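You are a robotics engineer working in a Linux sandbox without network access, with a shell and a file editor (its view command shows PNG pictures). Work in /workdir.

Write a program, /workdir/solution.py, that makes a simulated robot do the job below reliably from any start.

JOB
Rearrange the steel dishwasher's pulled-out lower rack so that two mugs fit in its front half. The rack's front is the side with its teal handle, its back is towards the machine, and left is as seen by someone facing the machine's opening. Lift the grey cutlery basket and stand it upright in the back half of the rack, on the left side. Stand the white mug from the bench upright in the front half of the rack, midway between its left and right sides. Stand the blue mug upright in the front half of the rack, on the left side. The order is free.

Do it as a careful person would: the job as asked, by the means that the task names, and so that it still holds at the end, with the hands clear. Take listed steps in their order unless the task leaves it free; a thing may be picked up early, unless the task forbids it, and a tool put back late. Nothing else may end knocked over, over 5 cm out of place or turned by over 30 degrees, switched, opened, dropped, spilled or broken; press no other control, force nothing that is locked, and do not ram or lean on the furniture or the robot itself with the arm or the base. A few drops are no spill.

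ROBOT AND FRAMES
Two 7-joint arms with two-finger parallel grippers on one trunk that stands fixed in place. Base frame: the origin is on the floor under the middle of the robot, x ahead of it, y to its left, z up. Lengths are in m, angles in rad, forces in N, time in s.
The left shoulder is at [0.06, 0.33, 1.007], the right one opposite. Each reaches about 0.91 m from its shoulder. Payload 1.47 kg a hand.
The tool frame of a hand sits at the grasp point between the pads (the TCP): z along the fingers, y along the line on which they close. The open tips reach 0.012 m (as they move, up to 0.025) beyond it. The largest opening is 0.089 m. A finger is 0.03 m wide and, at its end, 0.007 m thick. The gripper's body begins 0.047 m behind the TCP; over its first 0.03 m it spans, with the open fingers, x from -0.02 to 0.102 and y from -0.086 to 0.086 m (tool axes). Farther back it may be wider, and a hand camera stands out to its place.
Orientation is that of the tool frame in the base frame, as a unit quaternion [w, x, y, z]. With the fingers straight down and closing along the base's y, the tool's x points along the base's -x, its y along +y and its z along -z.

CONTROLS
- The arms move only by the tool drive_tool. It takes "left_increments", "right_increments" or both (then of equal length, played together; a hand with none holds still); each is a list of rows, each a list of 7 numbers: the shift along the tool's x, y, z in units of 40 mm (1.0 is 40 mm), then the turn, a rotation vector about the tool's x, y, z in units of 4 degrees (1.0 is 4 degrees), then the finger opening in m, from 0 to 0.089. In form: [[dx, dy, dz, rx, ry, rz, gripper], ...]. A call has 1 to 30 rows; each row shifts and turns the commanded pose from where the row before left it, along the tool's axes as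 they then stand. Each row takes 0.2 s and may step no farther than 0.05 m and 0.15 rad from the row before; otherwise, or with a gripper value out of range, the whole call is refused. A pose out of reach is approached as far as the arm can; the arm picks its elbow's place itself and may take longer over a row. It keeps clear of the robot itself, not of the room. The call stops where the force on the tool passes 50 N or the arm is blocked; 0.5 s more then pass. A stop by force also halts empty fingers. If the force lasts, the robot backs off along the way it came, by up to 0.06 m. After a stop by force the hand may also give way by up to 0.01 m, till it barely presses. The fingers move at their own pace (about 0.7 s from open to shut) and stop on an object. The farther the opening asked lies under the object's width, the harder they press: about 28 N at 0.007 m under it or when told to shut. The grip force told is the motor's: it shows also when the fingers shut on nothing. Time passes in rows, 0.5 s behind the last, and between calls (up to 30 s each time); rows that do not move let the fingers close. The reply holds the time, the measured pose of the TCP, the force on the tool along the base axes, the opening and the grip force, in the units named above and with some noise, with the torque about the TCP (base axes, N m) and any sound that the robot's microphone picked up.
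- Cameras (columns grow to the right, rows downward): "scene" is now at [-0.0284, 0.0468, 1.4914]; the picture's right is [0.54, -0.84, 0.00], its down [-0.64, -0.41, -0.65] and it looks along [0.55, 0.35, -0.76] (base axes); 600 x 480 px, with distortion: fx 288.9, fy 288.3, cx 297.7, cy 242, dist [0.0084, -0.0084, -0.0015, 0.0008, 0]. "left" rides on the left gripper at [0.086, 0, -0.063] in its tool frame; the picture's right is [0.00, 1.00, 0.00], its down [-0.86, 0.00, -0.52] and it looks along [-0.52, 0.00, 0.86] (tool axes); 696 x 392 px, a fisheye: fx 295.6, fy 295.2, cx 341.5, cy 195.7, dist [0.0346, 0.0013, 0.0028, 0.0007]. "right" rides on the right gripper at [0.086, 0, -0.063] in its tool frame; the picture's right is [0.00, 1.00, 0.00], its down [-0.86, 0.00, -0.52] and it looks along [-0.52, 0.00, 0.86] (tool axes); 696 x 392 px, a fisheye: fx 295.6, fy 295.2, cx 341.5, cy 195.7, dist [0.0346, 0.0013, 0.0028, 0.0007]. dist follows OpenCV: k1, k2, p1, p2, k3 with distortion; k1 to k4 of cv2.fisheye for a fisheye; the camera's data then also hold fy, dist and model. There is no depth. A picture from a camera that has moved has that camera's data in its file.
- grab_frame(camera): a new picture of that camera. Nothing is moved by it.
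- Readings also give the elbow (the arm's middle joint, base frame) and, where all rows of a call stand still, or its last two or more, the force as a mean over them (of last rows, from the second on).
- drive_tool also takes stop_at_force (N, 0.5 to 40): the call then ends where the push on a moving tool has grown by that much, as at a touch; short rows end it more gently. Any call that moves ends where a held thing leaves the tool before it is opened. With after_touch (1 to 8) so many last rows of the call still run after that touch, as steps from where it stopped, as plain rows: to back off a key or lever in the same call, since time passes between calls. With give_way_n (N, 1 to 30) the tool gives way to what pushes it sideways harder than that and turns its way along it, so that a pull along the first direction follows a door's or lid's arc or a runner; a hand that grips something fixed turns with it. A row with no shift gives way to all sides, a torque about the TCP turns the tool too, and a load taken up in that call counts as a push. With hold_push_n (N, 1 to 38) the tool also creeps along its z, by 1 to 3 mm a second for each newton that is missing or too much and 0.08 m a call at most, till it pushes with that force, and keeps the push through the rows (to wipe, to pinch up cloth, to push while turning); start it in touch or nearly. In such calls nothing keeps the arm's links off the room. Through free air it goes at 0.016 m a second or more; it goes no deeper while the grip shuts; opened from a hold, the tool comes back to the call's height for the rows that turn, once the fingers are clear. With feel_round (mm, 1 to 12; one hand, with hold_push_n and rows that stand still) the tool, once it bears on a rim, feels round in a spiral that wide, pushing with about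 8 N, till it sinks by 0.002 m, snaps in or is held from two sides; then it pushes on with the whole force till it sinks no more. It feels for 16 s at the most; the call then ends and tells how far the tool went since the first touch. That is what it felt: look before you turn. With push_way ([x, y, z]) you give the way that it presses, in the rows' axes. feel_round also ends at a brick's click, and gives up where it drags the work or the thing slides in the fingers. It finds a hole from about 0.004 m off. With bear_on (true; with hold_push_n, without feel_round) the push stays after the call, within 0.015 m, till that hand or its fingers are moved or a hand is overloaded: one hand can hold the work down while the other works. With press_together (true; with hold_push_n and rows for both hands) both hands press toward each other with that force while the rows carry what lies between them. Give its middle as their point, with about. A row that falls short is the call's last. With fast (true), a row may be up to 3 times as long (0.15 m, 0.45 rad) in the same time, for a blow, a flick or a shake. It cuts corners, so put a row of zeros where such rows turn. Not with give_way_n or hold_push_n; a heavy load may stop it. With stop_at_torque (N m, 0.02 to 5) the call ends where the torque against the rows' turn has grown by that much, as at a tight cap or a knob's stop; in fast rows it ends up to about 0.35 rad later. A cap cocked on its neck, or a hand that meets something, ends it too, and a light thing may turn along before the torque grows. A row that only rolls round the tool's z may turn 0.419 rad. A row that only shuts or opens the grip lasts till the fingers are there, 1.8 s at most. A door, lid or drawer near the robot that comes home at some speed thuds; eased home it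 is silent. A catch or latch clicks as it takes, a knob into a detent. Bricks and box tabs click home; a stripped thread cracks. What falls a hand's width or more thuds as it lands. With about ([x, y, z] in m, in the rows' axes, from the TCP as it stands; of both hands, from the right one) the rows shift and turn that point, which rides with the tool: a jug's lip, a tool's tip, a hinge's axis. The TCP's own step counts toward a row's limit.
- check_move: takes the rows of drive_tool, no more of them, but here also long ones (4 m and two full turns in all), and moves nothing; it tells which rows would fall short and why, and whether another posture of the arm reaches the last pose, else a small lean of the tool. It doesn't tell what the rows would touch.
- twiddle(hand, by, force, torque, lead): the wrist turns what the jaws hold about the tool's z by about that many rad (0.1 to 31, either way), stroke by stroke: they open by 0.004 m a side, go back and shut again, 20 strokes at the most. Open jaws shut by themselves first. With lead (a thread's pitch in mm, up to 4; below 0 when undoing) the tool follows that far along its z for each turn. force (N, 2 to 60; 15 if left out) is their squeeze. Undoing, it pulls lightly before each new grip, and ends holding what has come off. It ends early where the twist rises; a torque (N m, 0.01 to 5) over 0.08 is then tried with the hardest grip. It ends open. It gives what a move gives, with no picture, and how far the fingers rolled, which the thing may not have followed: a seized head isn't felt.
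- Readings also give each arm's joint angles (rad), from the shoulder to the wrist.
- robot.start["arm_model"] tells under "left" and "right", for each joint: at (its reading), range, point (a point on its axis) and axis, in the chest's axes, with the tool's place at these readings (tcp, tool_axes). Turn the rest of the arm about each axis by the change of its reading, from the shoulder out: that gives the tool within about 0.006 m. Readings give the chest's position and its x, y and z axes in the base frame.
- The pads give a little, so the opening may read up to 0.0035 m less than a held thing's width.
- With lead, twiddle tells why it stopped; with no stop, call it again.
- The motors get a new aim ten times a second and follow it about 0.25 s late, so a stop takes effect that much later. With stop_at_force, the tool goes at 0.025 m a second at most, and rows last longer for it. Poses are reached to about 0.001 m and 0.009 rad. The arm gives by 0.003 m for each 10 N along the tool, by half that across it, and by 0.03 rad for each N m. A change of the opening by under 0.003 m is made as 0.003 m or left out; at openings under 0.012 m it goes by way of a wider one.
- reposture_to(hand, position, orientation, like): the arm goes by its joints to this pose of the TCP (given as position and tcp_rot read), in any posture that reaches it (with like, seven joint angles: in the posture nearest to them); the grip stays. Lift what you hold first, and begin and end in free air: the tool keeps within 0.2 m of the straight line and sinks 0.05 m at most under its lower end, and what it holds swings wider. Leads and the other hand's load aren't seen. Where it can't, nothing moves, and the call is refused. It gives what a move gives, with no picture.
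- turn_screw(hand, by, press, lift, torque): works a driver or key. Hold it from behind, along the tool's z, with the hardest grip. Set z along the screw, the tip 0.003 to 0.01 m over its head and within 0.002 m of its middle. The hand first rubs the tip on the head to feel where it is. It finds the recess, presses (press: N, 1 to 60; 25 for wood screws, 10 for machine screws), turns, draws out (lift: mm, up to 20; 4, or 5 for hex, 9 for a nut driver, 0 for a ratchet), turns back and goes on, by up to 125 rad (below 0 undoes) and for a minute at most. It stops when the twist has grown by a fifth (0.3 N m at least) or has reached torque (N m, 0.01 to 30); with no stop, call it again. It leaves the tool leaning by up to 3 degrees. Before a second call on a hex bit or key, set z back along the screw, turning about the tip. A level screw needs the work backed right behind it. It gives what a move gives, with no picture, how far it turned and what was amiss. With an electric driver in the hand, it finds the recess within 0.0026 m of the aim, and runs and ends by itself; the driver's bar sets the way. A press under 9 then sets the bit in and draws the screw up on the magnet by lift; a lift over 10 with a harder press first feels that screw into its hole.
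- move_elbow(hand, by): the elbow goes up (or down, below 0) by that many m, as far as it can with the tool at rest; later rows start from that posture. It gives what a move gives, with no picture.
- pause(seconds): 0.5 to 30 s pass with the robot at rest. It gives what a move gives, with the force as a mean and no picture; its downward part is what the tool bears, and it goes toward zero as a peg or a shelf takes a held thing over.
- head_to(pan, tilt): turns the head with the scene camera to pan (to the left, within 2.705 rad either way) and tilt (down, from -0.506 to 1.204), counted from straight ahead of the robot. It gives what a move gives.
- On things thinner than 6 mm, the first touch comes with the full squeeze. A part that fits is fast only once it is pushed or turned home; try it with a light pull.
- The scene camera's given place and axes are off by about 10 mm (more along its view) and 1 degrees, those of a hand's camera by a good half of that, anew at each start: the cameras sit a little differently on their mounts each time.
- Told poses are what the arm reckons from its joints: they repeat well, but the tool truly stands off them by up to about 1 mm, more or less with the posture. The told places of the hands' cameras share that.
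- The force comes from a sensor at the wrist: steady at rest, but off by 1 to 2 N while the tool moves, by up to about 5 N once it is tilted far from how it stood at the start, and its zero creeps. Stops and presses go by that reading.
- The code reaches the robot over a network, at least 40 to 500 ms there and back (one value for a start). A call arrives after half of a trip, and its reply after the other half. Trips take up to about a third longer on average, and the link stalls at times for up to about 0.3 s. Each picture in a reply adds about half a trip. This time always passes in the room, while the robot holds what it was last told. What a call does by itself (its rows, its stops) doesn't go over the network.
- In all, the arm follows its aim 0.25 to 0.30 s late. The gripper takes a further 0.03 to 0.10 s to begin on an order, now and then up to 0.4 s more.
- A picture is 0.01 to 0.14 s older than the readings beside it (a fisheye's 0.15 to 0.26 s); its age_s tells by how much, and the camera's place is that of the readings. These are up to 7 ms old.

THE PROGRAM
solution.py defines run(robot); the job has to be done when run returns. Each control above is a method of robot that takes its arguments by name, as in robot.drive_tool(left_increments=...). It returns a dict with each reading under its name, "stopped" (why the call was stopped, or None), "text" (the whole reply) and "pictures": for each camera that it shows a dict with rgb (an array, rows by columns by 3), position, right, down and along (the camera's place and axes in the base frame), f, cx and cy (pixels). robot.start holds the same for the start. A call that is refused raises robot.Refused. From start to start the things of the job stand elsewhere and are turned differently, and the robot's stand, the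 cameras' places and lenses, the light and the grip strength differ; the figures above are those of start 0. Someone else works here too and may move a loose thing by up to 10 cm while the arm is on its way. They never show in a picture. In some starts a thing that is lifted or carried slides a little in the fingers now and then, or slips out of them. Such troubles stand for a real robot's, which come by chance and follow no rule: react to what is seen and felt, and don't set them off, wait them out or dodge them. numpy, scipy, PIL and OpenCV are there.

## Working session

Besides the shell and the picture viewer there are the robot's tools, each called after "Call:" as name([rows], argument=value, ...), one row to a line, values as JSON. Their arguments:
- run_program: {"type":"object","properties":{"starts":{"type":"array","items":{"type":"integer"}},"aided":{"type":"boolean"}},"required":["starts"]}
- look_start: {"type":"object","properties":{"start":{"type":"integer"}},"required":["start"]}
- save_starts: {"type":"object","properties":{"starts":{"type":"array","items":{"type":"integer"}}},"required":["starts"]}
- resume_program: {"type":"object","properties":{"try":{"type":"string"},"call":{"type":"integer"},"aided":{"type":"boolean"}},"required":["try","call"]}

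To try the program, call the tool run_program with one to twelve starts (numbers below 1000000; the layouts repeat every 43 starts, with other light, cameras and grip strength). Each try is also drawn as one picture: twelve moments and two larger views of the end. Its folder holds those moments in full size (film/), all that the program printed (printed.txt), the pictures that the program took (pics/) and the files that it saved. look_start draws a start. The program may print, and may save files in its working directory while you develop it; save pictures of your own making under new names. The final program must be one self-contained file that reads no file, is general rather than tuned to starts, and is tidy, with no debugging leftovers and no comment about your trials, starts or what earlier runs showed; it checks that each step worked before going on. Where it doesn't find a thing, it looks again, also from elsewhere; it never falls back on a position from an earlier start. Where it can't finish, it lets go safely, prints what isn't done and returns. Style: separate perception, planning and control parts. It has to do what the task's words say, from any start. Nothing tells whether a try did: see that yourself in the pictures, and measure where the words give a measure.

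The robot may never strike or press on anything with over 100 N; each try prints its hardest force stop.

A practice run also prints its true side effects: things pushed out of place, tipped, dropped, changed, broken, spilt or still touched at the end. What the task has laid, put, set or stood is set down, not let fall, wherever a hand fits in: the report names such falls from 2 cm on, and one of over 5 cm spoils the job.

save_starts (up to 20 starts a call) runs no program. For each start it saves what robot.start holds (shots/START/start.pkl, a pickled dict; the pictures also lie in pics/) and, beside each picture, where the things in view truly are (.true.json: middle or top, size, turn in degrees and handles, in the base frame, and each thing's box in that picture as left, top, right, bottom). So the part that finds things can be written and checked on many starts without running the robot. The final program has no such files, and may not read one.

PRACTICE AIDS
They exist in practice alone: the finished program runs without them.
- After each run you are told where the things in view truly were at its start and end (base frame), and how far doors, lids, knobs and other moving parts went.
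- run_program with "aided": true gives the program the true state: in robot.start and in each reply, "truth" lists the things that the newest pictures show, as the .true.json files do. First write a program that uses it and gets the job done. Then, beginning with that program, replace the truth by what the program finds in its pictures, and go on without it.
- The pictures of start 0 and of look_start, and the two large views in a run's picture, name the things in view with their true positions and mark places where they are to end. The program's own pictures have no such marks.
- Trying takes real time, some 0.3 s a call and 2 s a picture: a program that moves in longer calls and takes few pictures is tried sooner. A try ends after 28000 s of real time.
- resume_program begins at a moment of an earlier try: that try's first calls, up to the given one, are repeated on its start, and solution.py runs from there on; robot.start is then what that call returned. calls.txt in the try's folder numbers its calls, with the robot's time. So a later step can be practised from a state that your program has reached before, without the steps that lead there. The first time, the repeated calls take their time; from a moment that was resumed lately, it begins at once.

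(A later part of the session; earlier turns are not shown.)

```bash
cd /workdir && cat src/a_head.py src/b_perc.py
```

```text
"""Moves the cutlery basket to the back of the dishwasher's lower rack and stands two mugs in front.

The left hand does the work and all the close looking; the right one is parked out of its way.
The parts below are: geometry, shapes of the things, perception, planning, control and the job.
"""
from copy import copy
from dataclasses import dataclass
from itertools import combinations, product
from typing import Callable

import cv2
import numpy as np
from scipy.ndimage import gaussian_filter1d, maximum_filter
from scipy.optimize import least_squares
from scipy.spatial.transform import Rotation


class Trouble(Exception):
    """A step did not work out; the message says how."""


# ======================================================================================
# Geometry
# ======================================================================================

UP = np.array([0.0, 0.0, 1.0])


def unit(vectors):
    return vectors / (np.linalg.norm(vectors, axis=-1, keepdims=True) + 1e-12)


def wrap(angle):
    return (angle + np.pi) % (2 * np.pi) - np.pi


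def turn(rotation_vector):
    return Rotation.from_rotvec(rotation_vector).as_matrix()


def turn_vector(matrix):
    return Rotation.from_matrix(matrix).as_rotvec()


class Pose:
    """A place p with axes R. Calling it takes points from its own frame to its parent's."""

    def __init__(self, p=(0.0, 0.0, 0.0), R=None):
        self.p = np.array(p, float)
        self.R = np.eye(3) if R is None else np.array(R, float)

    @staticmethod
    def upright(p, yaw=0.0):
        return Pose(p, turn(yaw * UP))

    @staticmethod
    def fingers_down(p, yaw, lean=0.0):
        """A tool pose with its camera toward yaw; lean tips the fingers that way."""
        return Pose(p, turn(yaw * UP) @ np.diag([1.0, -1.0, -1.0]) @ turn([0.0, lean, 0.0]))

    def __call__(self, points):
        return np.asarray(points, float) @ self.R.T + self.p

    def __matmul__(self, other):
        return Pose(self(other.p), self.R @ other.R)

    def inverse(self):
        return Pose(-self.p @ self.R, self.R.T)

    def shifted(self, shift):
        """Shifted along the parent's axes."""
        return Pose(self.p + shift, self.R)

    def nudged(self, change):
        """Shifted by change[:3] along, and turned by change[3:] about, its own axes."""
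        return self @ Pose(change[:3], turn(change[3:]))

    @property
    def yaw(self):
        return np.arctan2(self.R[1, 0], self.R[0, 0])

    @property
    def tilt(self):
        return np.arccos(np.clip(self.R[2, 2], -1.0, 1.0))


def distance(one, other):
    return np.linalg.norm(one.p - other.p)


def between(start, goal, share):
    return Pose(start.p + share * (goal.p - start.p), start.R @ turn(share * turn_vector(start.R.T @ goal.R)))


def in_steps(start, path, shift, spin):
    """Poses along the path from the start on, no more than this shift and this spin apart."""
    for goal in path:
        count = 1 + int(max(distance(start, goal) / shift, np.linalg.norm(turn_vector(start.R.T @ goal.R)) / spin))
        yield from (between(start, goal, share) for share in np.arange(1, count + 1) / count)
        start = goal


def along_segments(segments, spacing):
    """Points along straight segments, and the direction at each."""
    points, directions = [], []
    for start, end in np.array(segments, float):
        count = max(2, int(round(np.linalg.norm(end - start) / spacing)) + 1)
        points.append(np.linspace(start, end, count))
        directions.append(np.tile(unit(end - start), (count, 1)))
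    return np.vstack(points), np.vstack(directions)


def circle(radius, height, count=36):
    angles = np.linspace(0.0, 2 * np.pi, count, endpoint=False)
    return np.c_[radius * np.cos(angles), radius * np.sin(angles), np.full(count, height)]


def box_skin(low, high, spacing=0.012):
    """Points all over the faces of a box."""
    axes = [np.linspace(a, b, max(2, int((b - a) / spacing) + 2)) for a, b in zip(low, high)]
    grid = np.stack(np.meshgrid(*axes), -1).reshape(-1, 3)
    return grid[(np.isclose(grid, low) | np.isclose(grid, high)).any(axis=1)]


def gap_to_boxes(points, boxes):
    """The least distance from any point to any box (low, high); below 0 if one lies inside."""
    gap = np.inf
    for low, high in boxes:
        beyond = np.maximum(low - points, points - high)
        distance = np.linalg.norm(np.maximum(beyond, 0.0), axis=1) + np.minimum(beyond.max(axis=1), 0.0)
        gap = min(gap, distance.min(initial=np.inf))
    return gap


# ======================================================================================
# Shapes of the things
# ======================================================================================

@dataclass
class Lines:
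    """Thin strokes by which a thing is known in a picture."""
    points: np.ndarray
    along: np.ndarray
    width: float
    may_be_dark: bool = False


# The rack's frame lies in the middle of its floor: x toward its front, y to the right as seen
# by someone facing the machine, z up.
RACK_HEIGHT = 0.837
BENCH_Z = -0.127
DOOR_Z = -0.054
TINE_ROWS_X = (-0.146, -0.0553, 0.0553, 0.146)
TINE_HEIGHT = 0.07
CROSS_WIRES_X = TINE_ROWS_X + (-0.2145, -0.185, -0.015, 0.015, 0.185, 0.2145)
LONG_WIRES_Y = (-0.235, -0.195, -0.078, 0.0, 0.109, 0.195, 0.235)
RAILS_Z = (0.0715, 0.131)
RACK_SIDE = 0.2565
RACK_END = 0.254
RACK_WIRES = Lines(*along_segments(
    [((x, -0.22, -0.002), (x, 0.22, -0.002)) for x in CROSS_WIRES_X]
    + [((-0.2, y, -0.002), (0.2, y, -0.002)) for y in LONG_WIRES_Y]
    + [((-0.19, y, z), (0.19, y, z)) for y in (-RACK_SIDE, RACK_SIDE) for z in RAILS_Z], 0.015),
    width=0.0035, may_be_dark=True)
RACK_HANDLE = Lines(*along_segments([((0.26, -0.076, 0.185), (0.26, 0.076, 0.185))], 0.008), width=0.022)
RACK_HANDLE_SKIN = box_skin((0.25, -0.085, 0.16), (0.272, 0.085, 0.205))


def rack_skin():
    """Points on what stands up from the rack's floor, and on the door's side beneath it."""
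    outline = [(RACK_END, -0.21), (RACK_END, 0.21), (0.21, RACK_SIDE), (-RACK_END, RACK_SIDE),
               (-RACK_END, -RACK_SIDE), (0.21, -RACK_SIDE), (RACK_END, -0.21)]
    walls = [((*a, z), (*b, z)) for a, b in zip(outline, outline[1:]) for z in (0.03, 0.1, *RAILS_Z)]
    tines = [((x, y, 0.0), (x, y - 0.014, TINE_HEIGHT))
             for x in TINE_ROWS_X for y in 0.218 - 0.0302 * np.arange(15)]
    door = [((-0.22, y, z), (0.4, y, z)) for y in (-0.3, 0.3) for z in (-0.06, -0.035)]
    wheels = [((-0.22, y, 0.0), (0.22, y, 0.0)) for y in (-0.275, 0.275)]
    return np.vstack([along_segments(walls + tines + door + wheels, 0.008)[0], RACK_HANDLE_SKIN])


RACK_SKIN = rack_skin()

# The basket's frame lies in the middle of its foot, with x along its handle: a teal arch on two posts.
LID_Z = 0.129
BASKET_TOP = Pose([0.0, 0.0, 0.208])
BASKET_BARS = Lines(*along_segments(
    [((x, side * 0.022, LID_Z), (x, side * 0.073, LID_Z))
     for x in np.linspace(-0.098, 0.098, 14) for side in (-1, 1)]
    + [((-0.09, y, LID_Z), (0.09, y, LID_Z)) for y in (-0.047, 0.047)], 0.015), width=0.004)
ARCH = [(-0.107, 0.126), (-0.107, 0.2), (-0.04, 0.211), (0.04, 0.211), (0.107, 0.2), (0.107, 0.126)]
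BASKET_HANDLE_EDGES = along_segments(
    [((x0, y, z0), (x1, y, z1)) for (x0, z0), (x1, z1) in zip(ARCH, ARCH[1:]) for y in (-0.008, 0.008)], 0.01)[0]
BASKET_BODY_SKIN = box_skin((-0.114, -0.09, 0.0), (0.114, 0.09, LID_Z + 0.003))
BASKET_HANDLE_SKIN = box_skin((-0.114, -0.01, 0.19), (0.114, 0.01, 0.219))

# A mug's frame lies in the middle of its foot, with x toward its handle.
MUG_RADIUS = 0.039
MUG_HEIGHT = 0.095
MUG_PINCH_RADIUS = 0.0338    # flat pads that close on the curved wall always meet at this radius
MUG_RIM = Lines(circle(0.0375, MUG_HEIGHT + 0.0035, 48), np.cross(UP, circle(1.0, 0.0, 48)), width=0.0035)
GLASS_RIM = Lines(circle(0.039, 0.092, 48), MUG_RIM.along, width=0.003, may_be_dark=True)
MUG_HANDLE_TOP = np.array([[0.045, 0, 0.084], [0.051, 0, 0.085], [0.057, 0, 0.083],
                           [0.063, 0, 0.079], [0.069, 0, 0.072]])
MUG_HANDLE_BOX = (np.array([MUG_RADIUS, -0.007, 0.02]), np.array([0.078, 0.007, 0.087]))
MUG_BODY_SKIN = np.vstack([circle(MUG_RADIUS, z) for z in np.linspace(0.0, MUG_HEIGHT, 8)])
MUG_HANDLE_SKIN = box_skin(*MUG_HANDLE_BOX)
MUG_SKIN = np.vstack([MUG_BODY_SKIN, MUG_HANDLE_SKIN])

# The arm and its hand.
SHOULDER = np.array([0.06, 0.33, 1.007])
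WRIST_BEHIND_TOOL = 0.247
WRIST_OFFSET = 0.076
ARM_REACH = (0.152, 0.628)
FULL_OPENING = 0.089
CAMERA_IN_TOOL = np.array([0.086, 0.0, -0.063])


def finger_boxes(opening):
    """Boxes round the two fingers and their links, in the tool's frame."""
    tip = 0.025 - 0.013 * (opening / FULL_OPENING) ** 2
    boxes = []
    for half_width, thickness, back, front in ((0.015, 0.012, tip - 0.035, tip),
                                               (0.02, 0.025, -0.047, tip - 0.035),
                                               (0.02, 0.042, -0.08, -0.047)):
        for side in (-1, 1):
            inner, outer = sorted((side * opening / 2, side * (opening / 2 + thickness)))
            boxes.append((np.array([-half_width, inner, back]), np.array([half_width, outer, front])))
    return boxes


def hand_boxes(opening):
    """The fingers, the camera and the gripper's round body."""
    body = [(np.array([-x, -y, -0.3]), np.array([x, y, -0.083]))
            for x, y in ((0.05, 0.017), (0.032, 0.034), (0.012, 0.049))]
    return finger_boxes(opening) + body + [(np.array([-0.02, -0.04, -0.1]), np.array([0.102, 0.04, -0.047]))]


# ======================================================================================
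# Perception
# ======================================================================================

class View:
    """A picture of a hand's fisheye camera. `mount` corrects where the camera sits on the hand."""

    def __init__(self, picture, mount=np.zeros(6)):
        axes = np.array([picture["right"], picture["down"], picture["along"]], float).T
        self.told = Pose(picture["position"], Rotation.from_matrix(axes).as_matrix())
        self.pose = self.told.nudged(mount)
        self.focal = np.array([picture["f"], picture.get("fy", picture["f"])])
        self.centre = np.array([picture["cx"], picture["cy"]])
        self.distortion = np.array(picture["dist"], float)
        rgb = cv2.GaussianBlur(np.asarray(picture["rgb"], np.float32), (0, 0), 0.6)
        red, green, blue = np.moveaxis(rgb, -1, 0)
        level, least = rgb.max(axis=-1) + 12.0, rgb.min(axis=-1)
        self.shade = np.log(rgb.mean(axis=-1) + 15.0)
        self.white = 0.5 * np.log((least + 15.0) / (265.0 - least))    # keeps its contrast in glare
        self.teal = np.clip((np.minimum(green, blue) - red - 0.7 * abs(green - blue)) / level * 6 - 0.1, 0, 1)
        self.blue = np.clip((blue - np.maximum(red, green)) / level * 5 - 0.7, 0, 1)
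        self.colourful = (level - 12.0 - least) / level
        self.open = np.zeros(self.shade.shape, np.float32)
        self.open[2:-2, 2:-2] = 1.0
        rows, columns = np.indices(self.shade.shape)
        self.open *= np.hypot(columns - self.centre[0], rows - self.centre[1]) < 0.475 * rgb.shape[1]

    def project(self, points, pose=None):
        pose = pose or self.pose
        x, y, z = np.moveaxis((points - pose.p) @ pose.R, -1, 0)
        radius = np.hypot(x, y) + 1e-12
        angle = np.arctan2(radius, z)
        scale = angle * np.polyval([*self.distortion[3::-1], 1.0], angle ** 2) / radius
        return np.stack([x * scale, y * scale], -1) * self.focal + self.centre

    def read(self, layer, points):
        """The values of a layer of the picture at these points; nan where they are out of sight."""
        pixels = self.project(points).astype(np.float32)
        flat = pixels.reshape(len(pixels), -1, 2)
        values, seen = (cv2.remap(image, flat, None, cv2.INTER_LINEAR) for image in (layer, self.open))
        return np.where(seen > 0.99, values, np.nan).reshape(pixels.shape[:-1])

    def without(self, *clouds):
        """This view with the outlines of these point clouds counted as out of sight."""
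        other = copy(self)
        other.open = self.open.copy()
        for cloud in clouds:
            outline = cv2.convexHull(self.project(cloud).astype(np.int32))
            cv2.fillConvexPoly(other.open, outline, 0.0)
            cv2.polylines(other.open, [outline], True, 0.0, 5)
        return other

    def taken_from(self, pose):
        other = copy(self)
        other.pose = pose
        return other


def hand_view(picture, tool, opening, mount=np.zeros(6)):
    """The view of a hand's camera, less what the fingers hide."""
    return View(picture, mount).without(*(tool(box_skin(*box)) for box in finger_boxes(opening)))


def mean_seen(values, least=1):
    seen = values[~np.isnan(values)]
    return seen.mean() if len(seen) >= least else np.nan


def best_of(choices):
    """The best of (score, choice) pairs."""
    return max(choices, key=lambda choice: choice[0])[1]


def sweep(view, lines, frame, half, layer=None, cap=0.25, step=0.002):
    """Slides the lines over the frame's x and y, by up to `half`, and scores how well they show.

    Returns the local bests as (score, pose), the best first.
    """
    layer = view.shade if layer is None else layer
    gap = 1.15 * lines.width
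    span = (np.array(half) / step).astype(int)
    pad = np.ceil((abs(lines.points[:, :2]).max(axis=0) + gap) / step).astype(int) + 1
    xs, ys = (step * np.arange(-n, n + 1) for n in span + pad)
    total = np.zeros(2 * span + 1, np.float32)

    def window(plane, point):
        i, j = np.round(point[:2] / step).astype(int) + pad
        return plane[i:i + total.shape[0], j:j + total.shape[1]]

    def ridge(plane, point, offset):
        return window(plane, point) - (window(plane, point + offset) + window(plane, point - offset)) / 2

    for z in np.unique(lines.points[:, 2]):
        plane = view.read(layer, frame(np.stack(np.meshgrid(xs, ys, [z], indexing="ij"), -1)[:, :, 0]))
        level = lines.points[:, 2] == z
        for point, along in zip(lines.points[level], lines.along[level]):
            across = ridge(plane, point, gap * np.cross(UP, along))
            if lines.may_be_dark:
                across = np.maximum(across, -0.7 * across)
            evidence = np.clip(across, -cap / 2, cap)
            if layer is view.shade:
                evidence -= np.minimum(abs(ridge(plane, point, gap * along)), cap)
            total += np.nan_to_num(evidence)
    total /= cap * len(lines.points)
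    peaks = np.argwhere(total == maximum_filter(total, 7))
    peaks = peaks[np.argsort(-total[tuple(peaks.T)])[:12]]
    return [(total[tuple(at)], frame @ Pose([*((at - span) * step), 0.0])) for at in peaks]


def trace(view, lines, pose, reach):
    """Looks across each point of the lines for the stroke, up to `reach` to either side.

    Returns which points are in sight and which were found, with the pixel found and the
    direction across the stroke in the picture.
    """
    step, blur = 0.0004, 0.42 * lines.width
    points, along = pose(lines.points), lines.along @ pose.R.T
    across = unit(np.cross(along, points - view.pose.p))
    count, margin = int(reach / step), int(2.5 * blur / step)
    offsets = step * np.arange(-count - margin, count + margin + 1)
    strip = points[:, None] + offsets[:, None] * across[:, None]
    profile = np.mean([view.read(view.shade, strip + t * along[:, None]) for t in (-0.002, 0.0, 0.002)], axis=0)
    seen = ~np.isnan(profile).any(axis=1)
    profile = np.nan_to_num(profile - profile[:, [count + margin]])
    curvature = gaussian_filter1d(profile, blur / step, order=2, mode="nearest")
    response = -curvature[:, margin:-margin] * (blur / step) ** 2
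    if lines.may_be_dark:
        response = np.maximum(response, -0.7 * response)
    best = response.argmax(axis=1)
    found = seen & (best > 0) & (best < 2 * count) & (response.max(axis=1) > 0.02)
    pixels = view.project(strip[np.arange(len(best)), best + margin])
    run = unit(view.project(points + 0.002 * along) - view.project(points))
    return seen, found, pixels, np.c_[-run[:, 1], run[:, 0]]


@dataclass
class Fit:
    pose: Pose
    support: float
    coverage: float
    mount: np.ndarray


def align(views, lines, pose, freedom, pivot=None, reaches=(0.005, 0.003, 0.002), mount_freedom=None):
    """Fits the lines to the pictures, starting from `pose`.

    `freedom` tells how far the thing may be off along and about the axes of `pivot` (by default
    its own). With `mount_freedom`, the camera's seat on the hand is fitted too.
    """
    pivot = pivot or pose
    local = pivot.inverse() @ pose
    scale = np.r_[freedom, np.zeros(6) if mount_freedom is None else mount_freedom]
    free = scale > 0

    def state(x):
        change = np.zeros(12)
        change[free] = x * scale[free]
        cameras = [view.pose if mount_freedom is None else view.told.nudged(change[6:]) for view in views]
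        return pivot.nudged(change[:6]) @ local, cameras, change[6:]

    def misses(x, traces):
        """How far, in mm, each stroke found lies from where it is expected."""
        now, cameras, _ = state(x)
        parts = []
        for view, camera, (_, found, pixels, across) in zip(views, cameras, traces):
            points = now(lines.points[found])
            error = ((view.project(points, camera) - pixels[found]) * across[found]).sum(axis=1)
            parts.append(1000 * error * np.linalg.norm(points - camera.p, axis=1) / view.focal[0])
        return np.concatenate(parts)

    x, cameras = np.zeros(free.sum()), [view.pose for view in views]
    for reach in reaches:
        traces = [trace(view.taken_from(camera), lines, pose, reach) for view, camera in zip(views, cameras)]
        x = least_squares(lambda x: np.r_[misses(x, traces), 0.3 * x], x, loss="cauchy", f_scale=200 * reach + 0.2).x
        pose, cameras, mount = state(x)
    seen = sum(in_sight.sum() for in_sight, *_ in traces)
    hits = (abs(misses(x, traces)) < 1.0).sum()
    return Fit(pose, hits / max(seen, 1), seen / len(views) / len(lines.points), mount)


LEVEL_FREEDOM = (0.01, 0.01, 0.0, 0.0, 0.0, 0.03)


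def plane_grid(half, step):
    steps = np.arange(-half, half, step)
    return np.stack(np.meshgrid(steps, steps, [0.0], indexing="ij"), -1)[:, :, 0]


def wire_direction(view, centre):
    """The direction, up to quarter turns, in which most strokes run round this point."""
    def order(yaw):
        plane = view.read(view.shade, Pose.upright(centre, yaw)(plane_grid(0.25, 0.002)))
        total = 0.0
        for rows in (plane, plane.T):
            ridges = np.nan_to_num(np.clip(2 * rows[2:-2] - rows[:-4] - rows[4:], -0.4, 0.4))
            total += (ridges.mean(axis=1) ** 2).sum()
        return total

    return max(np.radians(np.arange(0.0, 90.0)), key=order)


def handle_match(view, rack):
    """How well the rack's handle ends where it should; up to 1."""
    ends, outward = rack(RACK_HANDLE.points[[0, -1]]), np.outer([-1, 1], rack.R[:, 1])
    within, beyond = (view.read(view.teal, ends + offsets[:, None, None] * outward)
                      for offsets in (np.linspace(-0.016, 0.0, 9), np.linspace(0.008, 0.024, 9)))
    return 2 * np.nan_to_num(mean_seen(np.minimum(within, 0.5)) - mean_seen(np.minimum(beyond, 0.5)))


def spot_rack(view):
    """The rack's rough pose from a picture that shows its teal handle and a part of its floor, or None."""
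    grid = plane_grid(0.3, 0.005) + [*view.pose.p[:2], RACK_HEIGHT + RACK_HANDLE.points[0, 2]]
    teal = grid[view.read(view.teal, grid) > 0.5]
    if len(teal) < 30:
        return None
    centre = [*np.median(teal, axis=0)[:2], RACK_HEIGHT]
    yaw, choices = wire_direction(view, centre), []
    for quarter in range(4):
        frame = Pose.upright(centre, yaw + quarter * np.pi / 2) @ Pose([-RACK_END, 0.0, 0.0])
        for bar, guess in sweep(view, RACK_HANDLE, frame, (0.25, 0.25), view.teal, cap=0.8, step=0.003)[:4]:
            wires, pose = sweep(view, RACK_WIRES, guess, (0.024, 0.024), cap=0.15)[0]
            ends = max(handle_match(view, guess @ Pose([0.0, y, 0.0])) for y in (-0.012, 0.0, 0.012))
            choices.append((max(wires, 0.0) * bar * (0.5 + max(ends, 0.0)), pose))
    score, pose = max(choices, key=lambda choice: choice[0])
    print('DBG spot', round(score, 2), round(max([s for s, p in choices if distance(p, pose) > 0.05] or [0]), 2))
    return pose if score > 0.14 else None


def survey_rack(views, rough):
    """Fits the rack and the camera's seat on the hand to pictures taken with the hand turned differently."""
    peaks = [sweep(view, RACK_WIRES, rough, (0.044, 0.044), cap=0.15) for view in views]
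    fits = []
    for _, guess in peaks[0][:3]:
        shifted = []
        for view, choices in zip(views, peaks):
            near = next((pose for _, pose in choices if distance(pose, guess) < 0.028), guess)
            shifted.append(view.taken_from(view.pose.shifted(guess.p - near.p)))
        fits.append(align(shifted, RACK_WIRES, guess, LEVEL_FREEDOM, reaches=(0.007, 0.005, 0.003, 0.002),
                          mount_freedom=(0.006, 0.006, 0.006, 0.01, 0.01, 0.01)))
    print('DBG survey', [round(f.support, 2) for f in fits])
    return max(fits, key=lambda fit: fit.support)


def track_rack(view, rack):
    """The rack's pose now: it rolls along its rails at a light push."""
    rolled = best_of(sweep(view, RACK_WIRES, rack, (0.1, 0.0), cap=0.15))
    stayed, moved = (align([view], RACK_WIRES, guess, (0.005, 0.0, 0.0, 0.0, 0.0, 0.0)) for guess in (rack, rolled))
    fit = moved if moved.support > stayed.support + 0.15 else stayed
    print('DBG track', round(stayed.support, 2), round(moved.support, 2), round(fit.coverage, 2), (rack.inverse() @ fit.pose).p.round(4))
    return fit.pose if fit.support > 0.45 and fit.coverage > 0.2 else rack


def bar_plane(view):
    """The plane (normal, offset) through the camera in which the longest teal bar is seen, or None."""
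    grid = plane_grid(0.3, 0.003) + view.pose.p - 0.2 * UP
    rays = unit(grid[view.read(view.teal, grid) > 0.3] - view.pose.p)
    if len(rays) < 100:
        return None
    normals = unit(np.cross(*np.random.default_rng(0).choice(rays, (2, 200))))
    normal = normals[(abs(rays @ normals.T) < 0.05).sum(axis=0).argmax()]
    for _ in range(4):
        normal = np.linalg.svd(rays[abs(rays @ normal) < 0.075], full_matrices=False)[2][2]
    return normal, normal @ view.pose.p


def best_on_teal(views, tops):
    """Of some poses for the top of the basket, the one that puts most of its handle on teal."""
    points = np.array([(top @ BASKET_TOP.inverse())(BASKET_HANDLE_EDGES) for top in tops])
    scores = sum(np.nan_to_num(np.minimum(view.read(view.teal, points), 0.5) - 0.35).sum(axis=1) for view in views)
    return tops[scores.argmax()]


def spot_basket_top(views, rack):
    """The rough pose of the basket's top, level or not, from the line on which two views see it; or None."""
    tops, forward = [], rack.R[:, 0]
    for planes in combinations(filter(None, map(bar_plane, views)), 2):
        normals, offsets = zip(*planes, (forward, forward @ rack.p))
        along = np.cross(*normals[:2])
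        if abs(along @ forward) > 0.05:
            along = unit(along) * np.sign(along @ forward)
            across = unit(np.cross(UP, along))
            bar = Pose(np.linalg.solve(normals, offsets), np.c_[along, across, np.cross(along, across)])
            tops += [bar @ Pose([x, 0.0, 0.0]) for x in np.arange(-0.2, 0.2, 0.004)]
    if not tops:
        return None
    top = best_on_teal(views, tops)
    trials = np.random.default_rng(0).normal(size=(12, 150, 6)) * (0.008, 0.003, 0.006, 0.06, 0.1, 0.03)
    for narrowing, changes in enumerate(trials):
        top = best_on_teal(views, [top, *map(top.nudged, 0.85 ** narrowing * changes)])
    return top


def find_basket(views, rack):
    """The basket's pose with x toward the rack's front, or None: roughly by its handle, then by its lids."""
    top = spot_basket_top([view.without(rack(RACK_HANDLE_SKIN)) for view in views], rack)
    if top is None:
        return None
    rough = top @ BASKET_TOP.inverse()
    lids = [view.without(rough(BASKET_HANDLE_SKIN)) for view in views]
    fit = align(lids, BASKET_BARS, rough, (0.004, 0.004, 0.004, 0.05, 0.05, 0.05), top, (0.006, 0.004, 0.003, 0.002))
    print('DBG basket', rough.p, round(fit.support, 2), round(fit.coverage, 2), round(distance(fit.pose @ BASKET_TOP, top), 4))
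    agrees = distance(fit.pose @ BASKET_TOP, top) < 0.011
    return fit.pose if agrees and fit.support > 0.6 and fit.coverage > 0.25 else None


def track_held(view, lines, pose, tool, freedom, swings):
    """The fit of a held thing, or None. It may have slid down or swung between the pads, but hardly sideways."""
    def likelihood(fit):
        sideways = (fit.pose.inverse()(tool.p) - pose.inverse()(tool.p))[:2]
        return fit.support - 25 * np.linalg.norm(sideways)

    guesses = [pose.shifted(-slide * UP) for slide in 0.008 * np.arange(5)]
    guesses += [tool.nudged([0, 0, 0, 0, swing, 0]) @ tool.inverse() @ pose.shifted(-0.004 * UP) for swing in swings]
    fits = [align([view], lines, guess, freedom, pivot=tool, reaches=(0.006, 0.004, 0.002)) for guess in guesses]
    fit = max(fits, key=likelihood)
    print('DBG held', [round(f.support, 2) for f in [fit] + fits], round(fit.coverage, 2))
    return fit if fit.support > 0.55 and fit.coverage > 0.2 else None


def track_basket(view, basket, tool):
    fit = track_held(view, BASKET_BARS, basket, tool, (0.01, 0.001, 0.01, 0.02, 0.15, 0.02), swings=(-0.12, 0.12))
    return basket if fit is None else fit.pose


def track_mug(view, mug, tool):
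    """The pinch holds a mug's wall true, so only a slide along the fingers is taken from the picture."""
    fit = track_held(view, MUG_RIM, mug, tool, (0.0, 0.002, 0.01, 0.0, 0.0, 0.0), swings=())
    return mug if fit is None else mug.shifted((fit.pose.p - mug.p) @ tool.R[:, 2] * tool.R[:, 2])


def blueness(view, mug):
    """How blue the side of a mug is that faces the camera, its rim's edge included."""
    wall = mug(MUG_BODY_SKIN)
    outward = unit((wall - mug.p) * [1, 1, 0])
    facing = (unit(view.pose.p - wall) * outward).sum(axis=1) > 0.15
    return mean_seen(view.read(view.blue, wall[facing]), 8) if facing.sum() > 8 else np.nan


def find_rims(view, frame, half):
    """Fits of the upright mugs that stand on the frame's plane within `half` of its origin."""
    fits = []
    for score, guess in sweep(view, MUG_RIM, frame, half)[:6]:
        if score > 0.15 and all(distance(guess, fit.pose) > 1.5 * MUG_RADIUS for fit in fits):
            fit = align([view], MUG_RIM, guess, (0.005, 0.005, 0.0, 0.0, 0.0, 0.0))
            print('DBG rim', fit.pose.p.round(3), round(score, 2), round(fit.support, 2), round(fit.coverage, 2), round(blueness(view, fit.pose), 2))
            if score > 0.35 * fit.coverage and fit.support > 0.5 and fit.coverage > 0.5:
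                fits.append(fit)
    return fits


HANDLE_CONTRAST = {"white": 0.17, "blue": 0.12}


def turn_to_handle(view, mug, colour):
    """From a picture taken above a mug: its pose with x toward its handle, and whether one of this colour shows."""
    bearings = np.radians(np.arange(0.0, 360.0, 2.0))
    poses = [Pose.upright(mug.p, bearing) for bearing in bearings]
    layer = view.blue if colour == "blue" else view.white
    middle, left, right = (view.read(layer, np.array([pose(MUG_HANDLE_TOP + [0, y, 0]) for pose in poses]))
                           for y in (0.0, 0.012, -0.012))
    contrast = np.nan_to_num(np.clip(middle - np.maximum(left, right), -0.2, 0.5)).mean(axis=1)
    contrast = gaussian_filter1d(contrast, 1.5, mode="wrap")
    print('DBG handle', colour, round(contrast.max(), 2), np.degrees(bearings[contrast.argmax()]))
    return poses[contrast.argmax()], contrast.max() > HANDLE_CONTRAST[colour]


def find_neighbours(view, mug):
    """Points on the mugs and glasses that stand close to this mug, which is masked out of the view."""
    known, clouds = [mug], []
    for _, guess in sweep(view, GLASS_RIM, mug, (0.17, 0.17), cap=0.2)[:8]:
        fit = align([view], GLASS_RIM, guess, (0.005, 0.005, 0.0, 0.0, 0.0, 0.0))
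        is_new = all(distance(fit.pose, pose) > 1.8 * MUG_RADIUS for pose in known)
        if is_new and fit.support > 0.6 and fit.coverage > 0.3:
            handles = [turn_to_handle(view, fit.pose, colour) for colour in HANDLE_CONTRAST]
            print('DBG neighbour', fit.pose.p.round(3), round(fit.support, 2), round(fit.coverage, 2), [h[1] for h in handles])
            known.append(fit.pose)
            clouds += [fit.pose(MUG_BODY_SKIN), *(pose(MUG_HANDLE_SKIN) for pose, shows in handles if shows)]
    return clouds


def clutter_gauge(view, frame):
    """A function that tells what share of some points in the frame is seen over anything but bare bench."""
    smooth = cv2.GaussianBlur(view.shade, (0, 0), 0.8)
    busy = ((np.hypot(*np.gradient(smooth)) > 0.035) | (view.colourful > 0.35)) * view.open
    busy = cv2.dilate(busy, np.ones((7, 7)))
    return lambda points: np.nan_to_num(view.read(busy, frame(points))).mean()
```

```bash
cd /workdir && cat src/c_plan.py src/d_ctrl.py
```

```text
# ======================================================================================
# Planning
# ======================================================================================

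# Heights above the rack's floor: of the empty tool, and of the foot of what it carries.
TRAVEL_Z = 0.27
MUG_CARRY_Z = 0.185
MUG_ARRIVAL_Z = 0.15
BASKET_CARRY_Z = 0.088
HOVER = 0.07
CLEAR_OF_MACHINE_X = 0.02
# Two slots across the basket's underside have to take a pair of tine rows.
BASKET_GOAL = Pose([np.mean(TINE_ROWS_X[:2]), -0.151, 0.0])
# The floor between the tine rows is too open for a mug; in front of the last row its wires lie close.
MUG_GOALS = {"white": np.array([0.196, 0.0, 0.0]), "blue": np.array([0.197, -0.155, 0.0])}
PINCH_DEPTH = 0.02
PINCH_OPENING = 0.034
RELEASE_OPENING = 0.024
MAX_ROLL = np.radians(146)
USUAL_JOINTS = np.array([0.0, 0.0, 0.0, 1.6, 0.0, 1.55, 0.0])
PARKING_POINT = np.array([0.33, -0.42, 1.15])
REST_POINT = np.array([0.52, 0.45, 1.15])
ELBOW_SWING = 0.8
FINGER_ROOM = 0.005


def bearing_from_shoulder(point):
    return np.arctan2(point[1] - SHOULDER[1], point[0] - SHOULDER[0])


def wrist_roll(tool):
    """About how far the wrist's last joint is turned from its middle."""
    return wrap(tool.yaw - bearing_from_shoulder(tool.p) - 0.15)


def stretch(tool):
    """The distance from the shoulder to the wrist's middle."""
    axis = tool.R[:, 2]
    offset = tool.p - WRIST_BEHIND_TOOL * axis - SHOULDER
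    return np.linalg.norm(offset - WRIST_OFFSET * unit(offset - (offset @ axis) * axis))


def in_reach(tool):
    return ARM_REACH[0] < stretch(tool) < ARM_REACH[1] and abs(wrist_roll(tool)) < MAX_ROLL


def eased(tool):
    """The pose with its fingers tipped away from the shoulder by as much as it takes to reach it."""
    axis = np.cross(unit((tool.p - SHOULDER) * [1, 1, 0]), UP)
    poses = [Pose(tool.p, turn(angle * axis) @ tool.R) for angle in np.arange(0.0, 0.6, 0.02)]
    return next((pose for pose in poses if stretch(pose) < ARM_REACH[1]), poses[-1])


def drawn_in(tool):
    """The pose shifted toward the shoulder by as much as it takes to reach it."""
    poses = [tool.shifted(by * unit((SHOULDER - tool.p) * [1, 1, 0])) for by in np.arange(0.0, 0.2, 0.005)]
    return next((pose for pose in poses if stretch(pose) < ARM_REACH[1] + 0.01), poses[-1])


class ArmModel:
    """Works out postures of the left arm in which its elbow keeps off the machine."""

    def __init__(self, start):
        model, chest = start["arm_model"]["left"], np.array(start["chest position"])
        self.angles, self.limits = np.array(model["at"]), np.array(model["range"])
        self.points, self.axes = model["point"] + chest, unit(np.array(model["axis"]))
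        self.tool = Pose(model["tcp"] + chest, Rotation.from_matrix(np.transpose(model["tool_axes"])).as_matrix())

    def tool_at(self, angles):
        moved = Pose()
        for point, R in zip(self.points, turn(self.axes * (angles - self.angles)[:, None])):
            moved = moved @ Pose(point - R @ point, R)
        return moved @ self.tool

    def posture(self, goal):
        """The joint angles that put the tool at the goal; the farther left, the more the elbow swings right."""
        bearing = bearing_from_shoulder(goal.p)

        def misses(angles):
            error = goal.inverse() @ self.tool_at(angles)
            swing = np.clip(bearing, 0.0, ELBOW_SWING) * np.sin(2 * np.arctan(angles[1] / 0.3))
            return np.r_[5 * error.p, turn_vector(error.R), 0.05 * (angles[2] + swing)]

        guess = USUAL_JOINTS + [-bearing, 0, 0, 0, 0, 0, wrist_roll(goal)]
        low, high = (self.limits + [0.05, -0.05]).T
        return least_squares(misses, np.clip(guess, low, high), bounds=(low, high), xtol=1e-4).x

    def stations(self, start, goal, halvings=4):
        """Poses and postures on the straight way, so close that the tool hardly leaves it between them."""
        joints = self.posture(goal)
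        if halvings == 0 or abs(joints - self.posture(start))[:6].max() < 0.36:
            return [(goal, joints)]
        middle = between(start, goal, 0.5)
        return self.stations(start, middle, halvings - 1) + self.stations(middle, goal, halvings - 1)


LOOKOUTS = [eased(Pose.fingers_down(point, np.radians(yaw), lean)) for point, yaw, lean in (
    ((0.52, 0.55, 1.2), 0, 0.3), ((0.45, 0.65, 1.2), 30, 0.35),
    ((0.47, 0.6, 1.2), 75, 0.35), ((0.55, 0.4, 1.2), 20, 0.3))]

# Places for the camera, in the rack's frame, above even a basket that has slipped and rests on the tines.
BASKET_LOOKS = [(x, y, 0.46) for x, y in ((0.03, 0.02), (0.03, -0.08), (0.03, -0.18), (0.0, -0.13), (0.1, -0.03))]
# A search is a place to look from and the level regions (centre, half size) to scan, in the rack's frame.
# A mug that has slipped may stand in the rack or on the door under it.
ON_BENCH = [(Pose([0.25, -0.5, BENCH_Z]), (0.3, 0.34))]
IN_RACK = [(Pose([0.11, 0.0, z]), (0.12, 0.23)) for z in (0.0, DOOR_Z)]
MUG_SEARCHES = ([(place, ON_BENCH) for place in ((0.28, -0.54), (0.28, -0.42), (0.3, -0.7), (0.18, -0.5))]
                + [(place, IN_RACK) for place in ((0.16, -0.15), (0.16, 0.0))])


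def survey_poses(rack):
    """Views of the rack's floor with the hand turned three ways; the last one is above the basket."""
    return [eased(rack @ Pose.fingers_down(point, np.radians(yaw), lean)) for point, yaw, lean in (
        ((0.11, -0.16, 0.31), 0, 0.0), ((0.12, -0.15, 0.31), 90, 0.0),
        ((0.12, -0.15, 0.31), 180, 0.35), ((0.15, -0.04, 0.31), 180, 0.4))]


def view_from_above(point, rack, start):
    """A tool pose that holds the camera at this point, looking down, and is easy to reach from the start."""
    choices = []
    for yaw in np.radians(np.arange(0, 360, 10)):
        tool = Pose.fingers_down(point, yaw, 0.4)
        tool = tool.shifted(-tool.R @ CAMERA_IN_TOOL)
        wrist = tool([0, 0, -WRIST_BEHIND_TOOL])
        strain = (max(0.0, stretch(tool) - 0.58) + max(0.0, 0.42 - np.linalg.norm((wrist - SHOULDER)[:2]))
                  + max(0.0, CLEAR_OF_MACHINE_X - rack.inverse()(wrist)[0]))
        if abs(wrist_roll(tool)) < MAX_ROLL - 0.2:
            choices.append((-100 * strain - abs(wrist_roll(tool) - wrist_roll(start)), tool))
    return eased(best_of(choices))


def basket_grip(basket, rack):
    """The tool on the basket's handle, in the basket's frame. It leans so that the wrist keeps off the machine."""
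    lean = 0.17 + np.clip(-basket.R[:, 2] @ rack.R[:, 0], 0.0, 0.4)
    return basket.inverse() @ eased(basket @ Pose.fingers_down((0.0, 0.0, 0.2), np.pi, lean))


def basket_route(basket):
    """The basket's poses up and along the tine rows until it is free; and on, level, to the left and back."""
    sideways = np.clip(BASKET_GOAL.p[1] - basket.p[1], -0.09, 0.09)
    rise = BASKET_CARRY_Z - basket(BASKET_BODY_SKIN)[:, 2].min()
    lift = [basket.shifted([0.0, 0.1 * sideways, 0.012]), basket.shifted([0.0, sideways, rise])]
    corner = Pose([min(basket.p[0], 0.07), BASKET_GOAL.p[1] + 0.015, BASKET_CARRY_Z + 0.01])
    return lift, [corner, BASKET_GOAL.shifted(BASKET_CARRY_Z * UP)]


def mug_lift(tool, mug):
    """Tool poses that take the mug up above the things on the bench and the rack's side."""
    top = RACK_HEIGHT + MUG_CARRY_Z - mug.p[2]
    return [drawn_in(tool.shifted(height * UP)) for height in (min(0.06, top), top)]


def mug_route(goal):
    """The mug's poses in over the rack's side, and on behind its handle."""
    return [Pose([0.16, -0.2, MUG_CARRY_Z], goal.R), Pose([0.16, goal.p[1], MUG_ARRIVAL_Z], goal.R)]


def room_for(boxes, pose, obstacles):
    """The least gap between boxes that come straight down to this pose and the obstacle points."""
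    near = obstacles[np.linalg.norm((obstacles - pose.p)[:, :2], axis=1) < 0.16]
    lowered = np.vstack([near - drop * UP for drop in np.arange(0.0, 0.2, 0.04)])
    return gap_to_boxes(pose.inverse()(lowered), boxes)


def wall_pinch(bearing, side):
    """The tool on a mug's wall, one finger inside and one outside, in the mug's frame."""
    place = Pose.upright((0, 0, 0), bearing)([MUG_PINCH_RADIUS, 0.0, MUG_HEIGHT - PINCH_DEPTH])
    return Pose.fingers_down(place, bearing + side * np.pi / 2)


@dataclass
class MugPlan:
    grip: Pose    # the tool in the mug's frame
    goal: Pose    # the mug in the rack's frame
    score: float


def merit(room):
    """The first centimetre of room counts most."""
    return min(room, 0.02) + 3 * min(room, 0.012)


class MugPlanner:
    """Chooses where to pinch a mug's wall and which way the mug is to face. It works in the rack's frame.

    `standing` holds points on the things round about, and pinches near the poses in `refused` are left out.
    `clutter` tells for some points what share of them is not seen over bare bench.
    """

    PINCHES = [wall_pinch(bearing, side) for bearing, side in product(np.radians(np.arange(70, 291, 10)), (-1, 1))]
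    FINGERS = box_skin((-0.02, -0.035, -0.01), (0.02, 0.035, 0.02), 0.007)

    def __init__(self, colour, rack, standing, refused, clutter):
        self.rack, self.refused, self.clutter = rack, refused, clutter
        self.obstacles = np.vstack([RACK_SKIN, *standing])
        self.placings = list(self._placings(colour))

    def _placings(self, colour):
        """For each pinch, the best way to stand the mug at its goal, with the handle away from the other mug."""
        place = MUG_GOALS[colour]
        away = unit(2 * place - sum(MUG_GOALS.values()))
        goals = [Pose.upright(place, yaw) for yaw in np.radians(np.arange(0, 360, 10))]
        handle_rooms = [room_for([MUG_HANDLE_BOX], goal, self.obstacles) for goal in goals]
        for grip in self.PINCHES:
            plans = []
            for goal, handle_room in zip(goals, handle_rooms):
                above = goal.shifted([-0.015, 0.0, MUG_ARRIVAL_Z + 0.02])
                if handle_room > FINGER_ROOM and all(in_reach(self.rack @ pose @ grip) for pose in (goal, above)):
                    hand_room = room_for(hand_boxes(RELEASE_OPENING), goal @ grip, self.obstacles)
                    if hand_room > FINGER_ROOM:
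                        liking = 0.008 * goal.R[:, 0] @ away - 0.1 * abs(grip.p[1])
                        plans.append(MugPlan(grip, goal, merit(handle_room) + merit(hand_room) + liking))
            if plans:
                yield max(plans, key=lambda plan: plan.score)

    def _room(self, mug, grip):
        tool = mug @ grip
        if not in_reach(self.rack @ tool) or any(distance(self.rack @ tool, pose) < 0.025 for pose in self.refused):
            return -1.0
        return room_for(hand_boxes(PINCH_OPENING), tool, self.obstacles)

    def direct(self, mug, least_room=FINGER_ROOM):
        """The best plan that takes the mug to its goal in one grip, or None."""
        rooms = [(self._room(mug, plan.grip), plan) for plan in self.placings]
        choices = [(plan.score + merit(room) + 0.5 * min(stretch(self.rack @ mug @ plan.grip), 0.2)
                    - 0.04 * self.clutter((mug @ plan.grip)(self.FINGERS)), plan)
                   for room, plan in rooms if room > least_room]
        return best_of(choices) if choices else None

    def _mug_room(self, mug):
        """The gaps round a mug's wall and round its handle."""
        beside = self.obstacles[self.obstacles[:, 2] < mug.p[2] + MUG_HEIGHT + 0.02]
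        wall_room = np.linalg.norm((beside - mug.p)[:, :2], axis=1).min() - MUG_RADIUS
        return np.array([wall_room, room_for([MUG_HANDLE_BOX], mug, self.obstacles)])

    def _short_moves(self, mug):
        """Ways of shifting and turning a mug a little, the shortest and clearest first."""
        moves = []
        for x, y, yaw in product(0.02 * np.arange(-2, 4), 0.02 * np.arange(-3, 3), np.pi / 6 * np.arange(-4, 5)):
            way = [Pose.upright(mug.p + share * np.array([x, y, 0.0]), mug.yaw + share * yaw)
                   for share in (0.25, 0.5, 0.75, 1.0)]
            clutter = self.clutter(np.vstack([pose(MUG_SKIN) for pose in way]))
            moves.append((clutter + np.hypot(x, y) + 0.02 * abs(yaw), way))
        return sorted(moves, key=lambda move: move[0])

    def aside(self, mug):
        """A short move on the bench after which there is a direct plan, or None."""
        grips = [grip for grip in self.PINCHES if self._room(mug, grip) > FINGER_ROOM]
        needed = np.minimum(self._mug_room(mug), 2 * FINGER_ROOM) - 0.001
        for cost, way in self._short_moves(mug) if grips else ():
            if all((self._mug_room(pose) > needed).all() for pose in way) and self.direct(way[-1], 3 * FINGER_ROOM):
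                rooms = [min(self._room(pose, grip) for pose in [mug, *way]) for grip in grips]
                if max(rooms) > FINGER_ROOM:
                    return MugPlan(grips[np.argmax(rooms)], way[-1], -cost)
        return None


# ======================================================================================
# Control
# ======================================================================================

class Hand:
    """One arm with its gripper."""

    ROW_SHIFT, ROW_TURN = 0.04, np.radians(4.0)
    MAX_ROWS, MAX_TURN = 30, 0.135

    def __init__(self, robot, side):
        self.robot, self.side = robot, side
        self.reading = robot.start
        self.order = FULL_OPENING
        self.trail = []    # the poses and postures that it has left by `reposture`

    @property
    def pose(self):
        w, x, y, z = self.reading[self.side + "_tcp_rot"]
        return Pose(self.reading[self.side + "_position"], Rotation.from_quat([x, y, z, w]).as_matrix())

    @property
    def opening(self):
        return self.reading[self.side + "_gripper_width"]

    @property
    def joints(self):
        return np.array(self.reading[self.side + "_joint angles"])

    def look(self, mount=np.zeros(6)):
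        self.reading = {**self.reading, **self.robot.grab_frame(camera=self.side)}
        return hand_view(self.reading["pictures"][self.side], self.pose, self.opening, mount)

    def move(self, *path, step=0.04):
        """Goes through free air and comes to rest at the last pose."""
        goal = path[-1]
        self._drive(self._rows(path, step) + self._still(2))
        if distance(self.pose, goal) > 0.003:
            self._drive(self._rows([goal], step) + self._still(2))
        if distance(self.pose, goal) > 0.012:
            raise Trouble("the arm fell short")

    def feel(self, *path, force=5.0):
        """Goes slowly along the path and tells whether a touch stopped it."""
        return self._drive(self._rows(path, 0.01) + self._still(1), stop_at_force=force)

    def swing_elbow(self, joints):
        """Brings the arm step by step into this posture while the tool keeps its pose."""
        pose, start = self.pose, self.joints
        for like in np.linspace(start, joints, int(abs(joints - start).max() / 0.4 + 1.5))[1:]:
            self.reposture(pose, like)

    def roll_wrist(self, angle):
        """Turns the last joint alone to this angle."""
        change = angle - self.joints[6]
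        if abs(change) > 0.2:
            self.reposture(self.pose.nudged([0, 0, 0, 0, 0, -change]), np.r_[self.joints[:6], angle])

    def set_opening(self, opening):
        self.order = opening
        self._drive(self._still(1))

    def reposture(self, pose, like):
        self.trail.append((self.pose, self.joints))
        x, y, z, w = Rotation.from_matrix(pose.R).as_quat().tolist()
        self._call(self.robot.reposture_to, hand=self.side, position=pose.p.tolist(),
                   orientation=[w, x, y, z], like=like.tolist())

    def retrace(self):
        """Goes back along the trail to where it began."""
        for pose, joints in self.trail[::-1]:
            self.reposture(pose, joints)
        self.trail = []

    def _still(self, count):
        return [[0.0] * 6 + [self.order]] * count

    def _rows(self, path, step):
        poses = [self.pose, *in_steps(self.pose, path, step, self.MAX_TURN)]
        changes = [before.inverse() @ after for before, after in zip(poses, poses[1:])]
        return [[*(change.p / self.ROW_SHIFT).tolist(), *(turn_vector(change.R) / self.ROW_TURN).tolist(), self.order]
                for change in changes]

    def _drive(self, rows, **options):
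        parts = (rows[first:first + self.MAX_ROWS] for first in range(0, len(rows), self.MAX_ROWS))
        return any(self._call(self.robot.drive_tool, **{self.side + "_increments": part}, **options) for part in parts)

    def _call(self, control, **arguments):
        """Returns True at the touch asked for; any other stop is a trouble."""
        try:
            self.reading = control(**arguments)
        except self.robot.Refused as refusal:
            raise Trouble(f"a move was refused: {refusal}") from refusal
        stopped = self.reading["stopped"]
        if stopped and "as much as was asked" not in stopped:
            raise Trouble(stopped)
        return bool(stopped)
```

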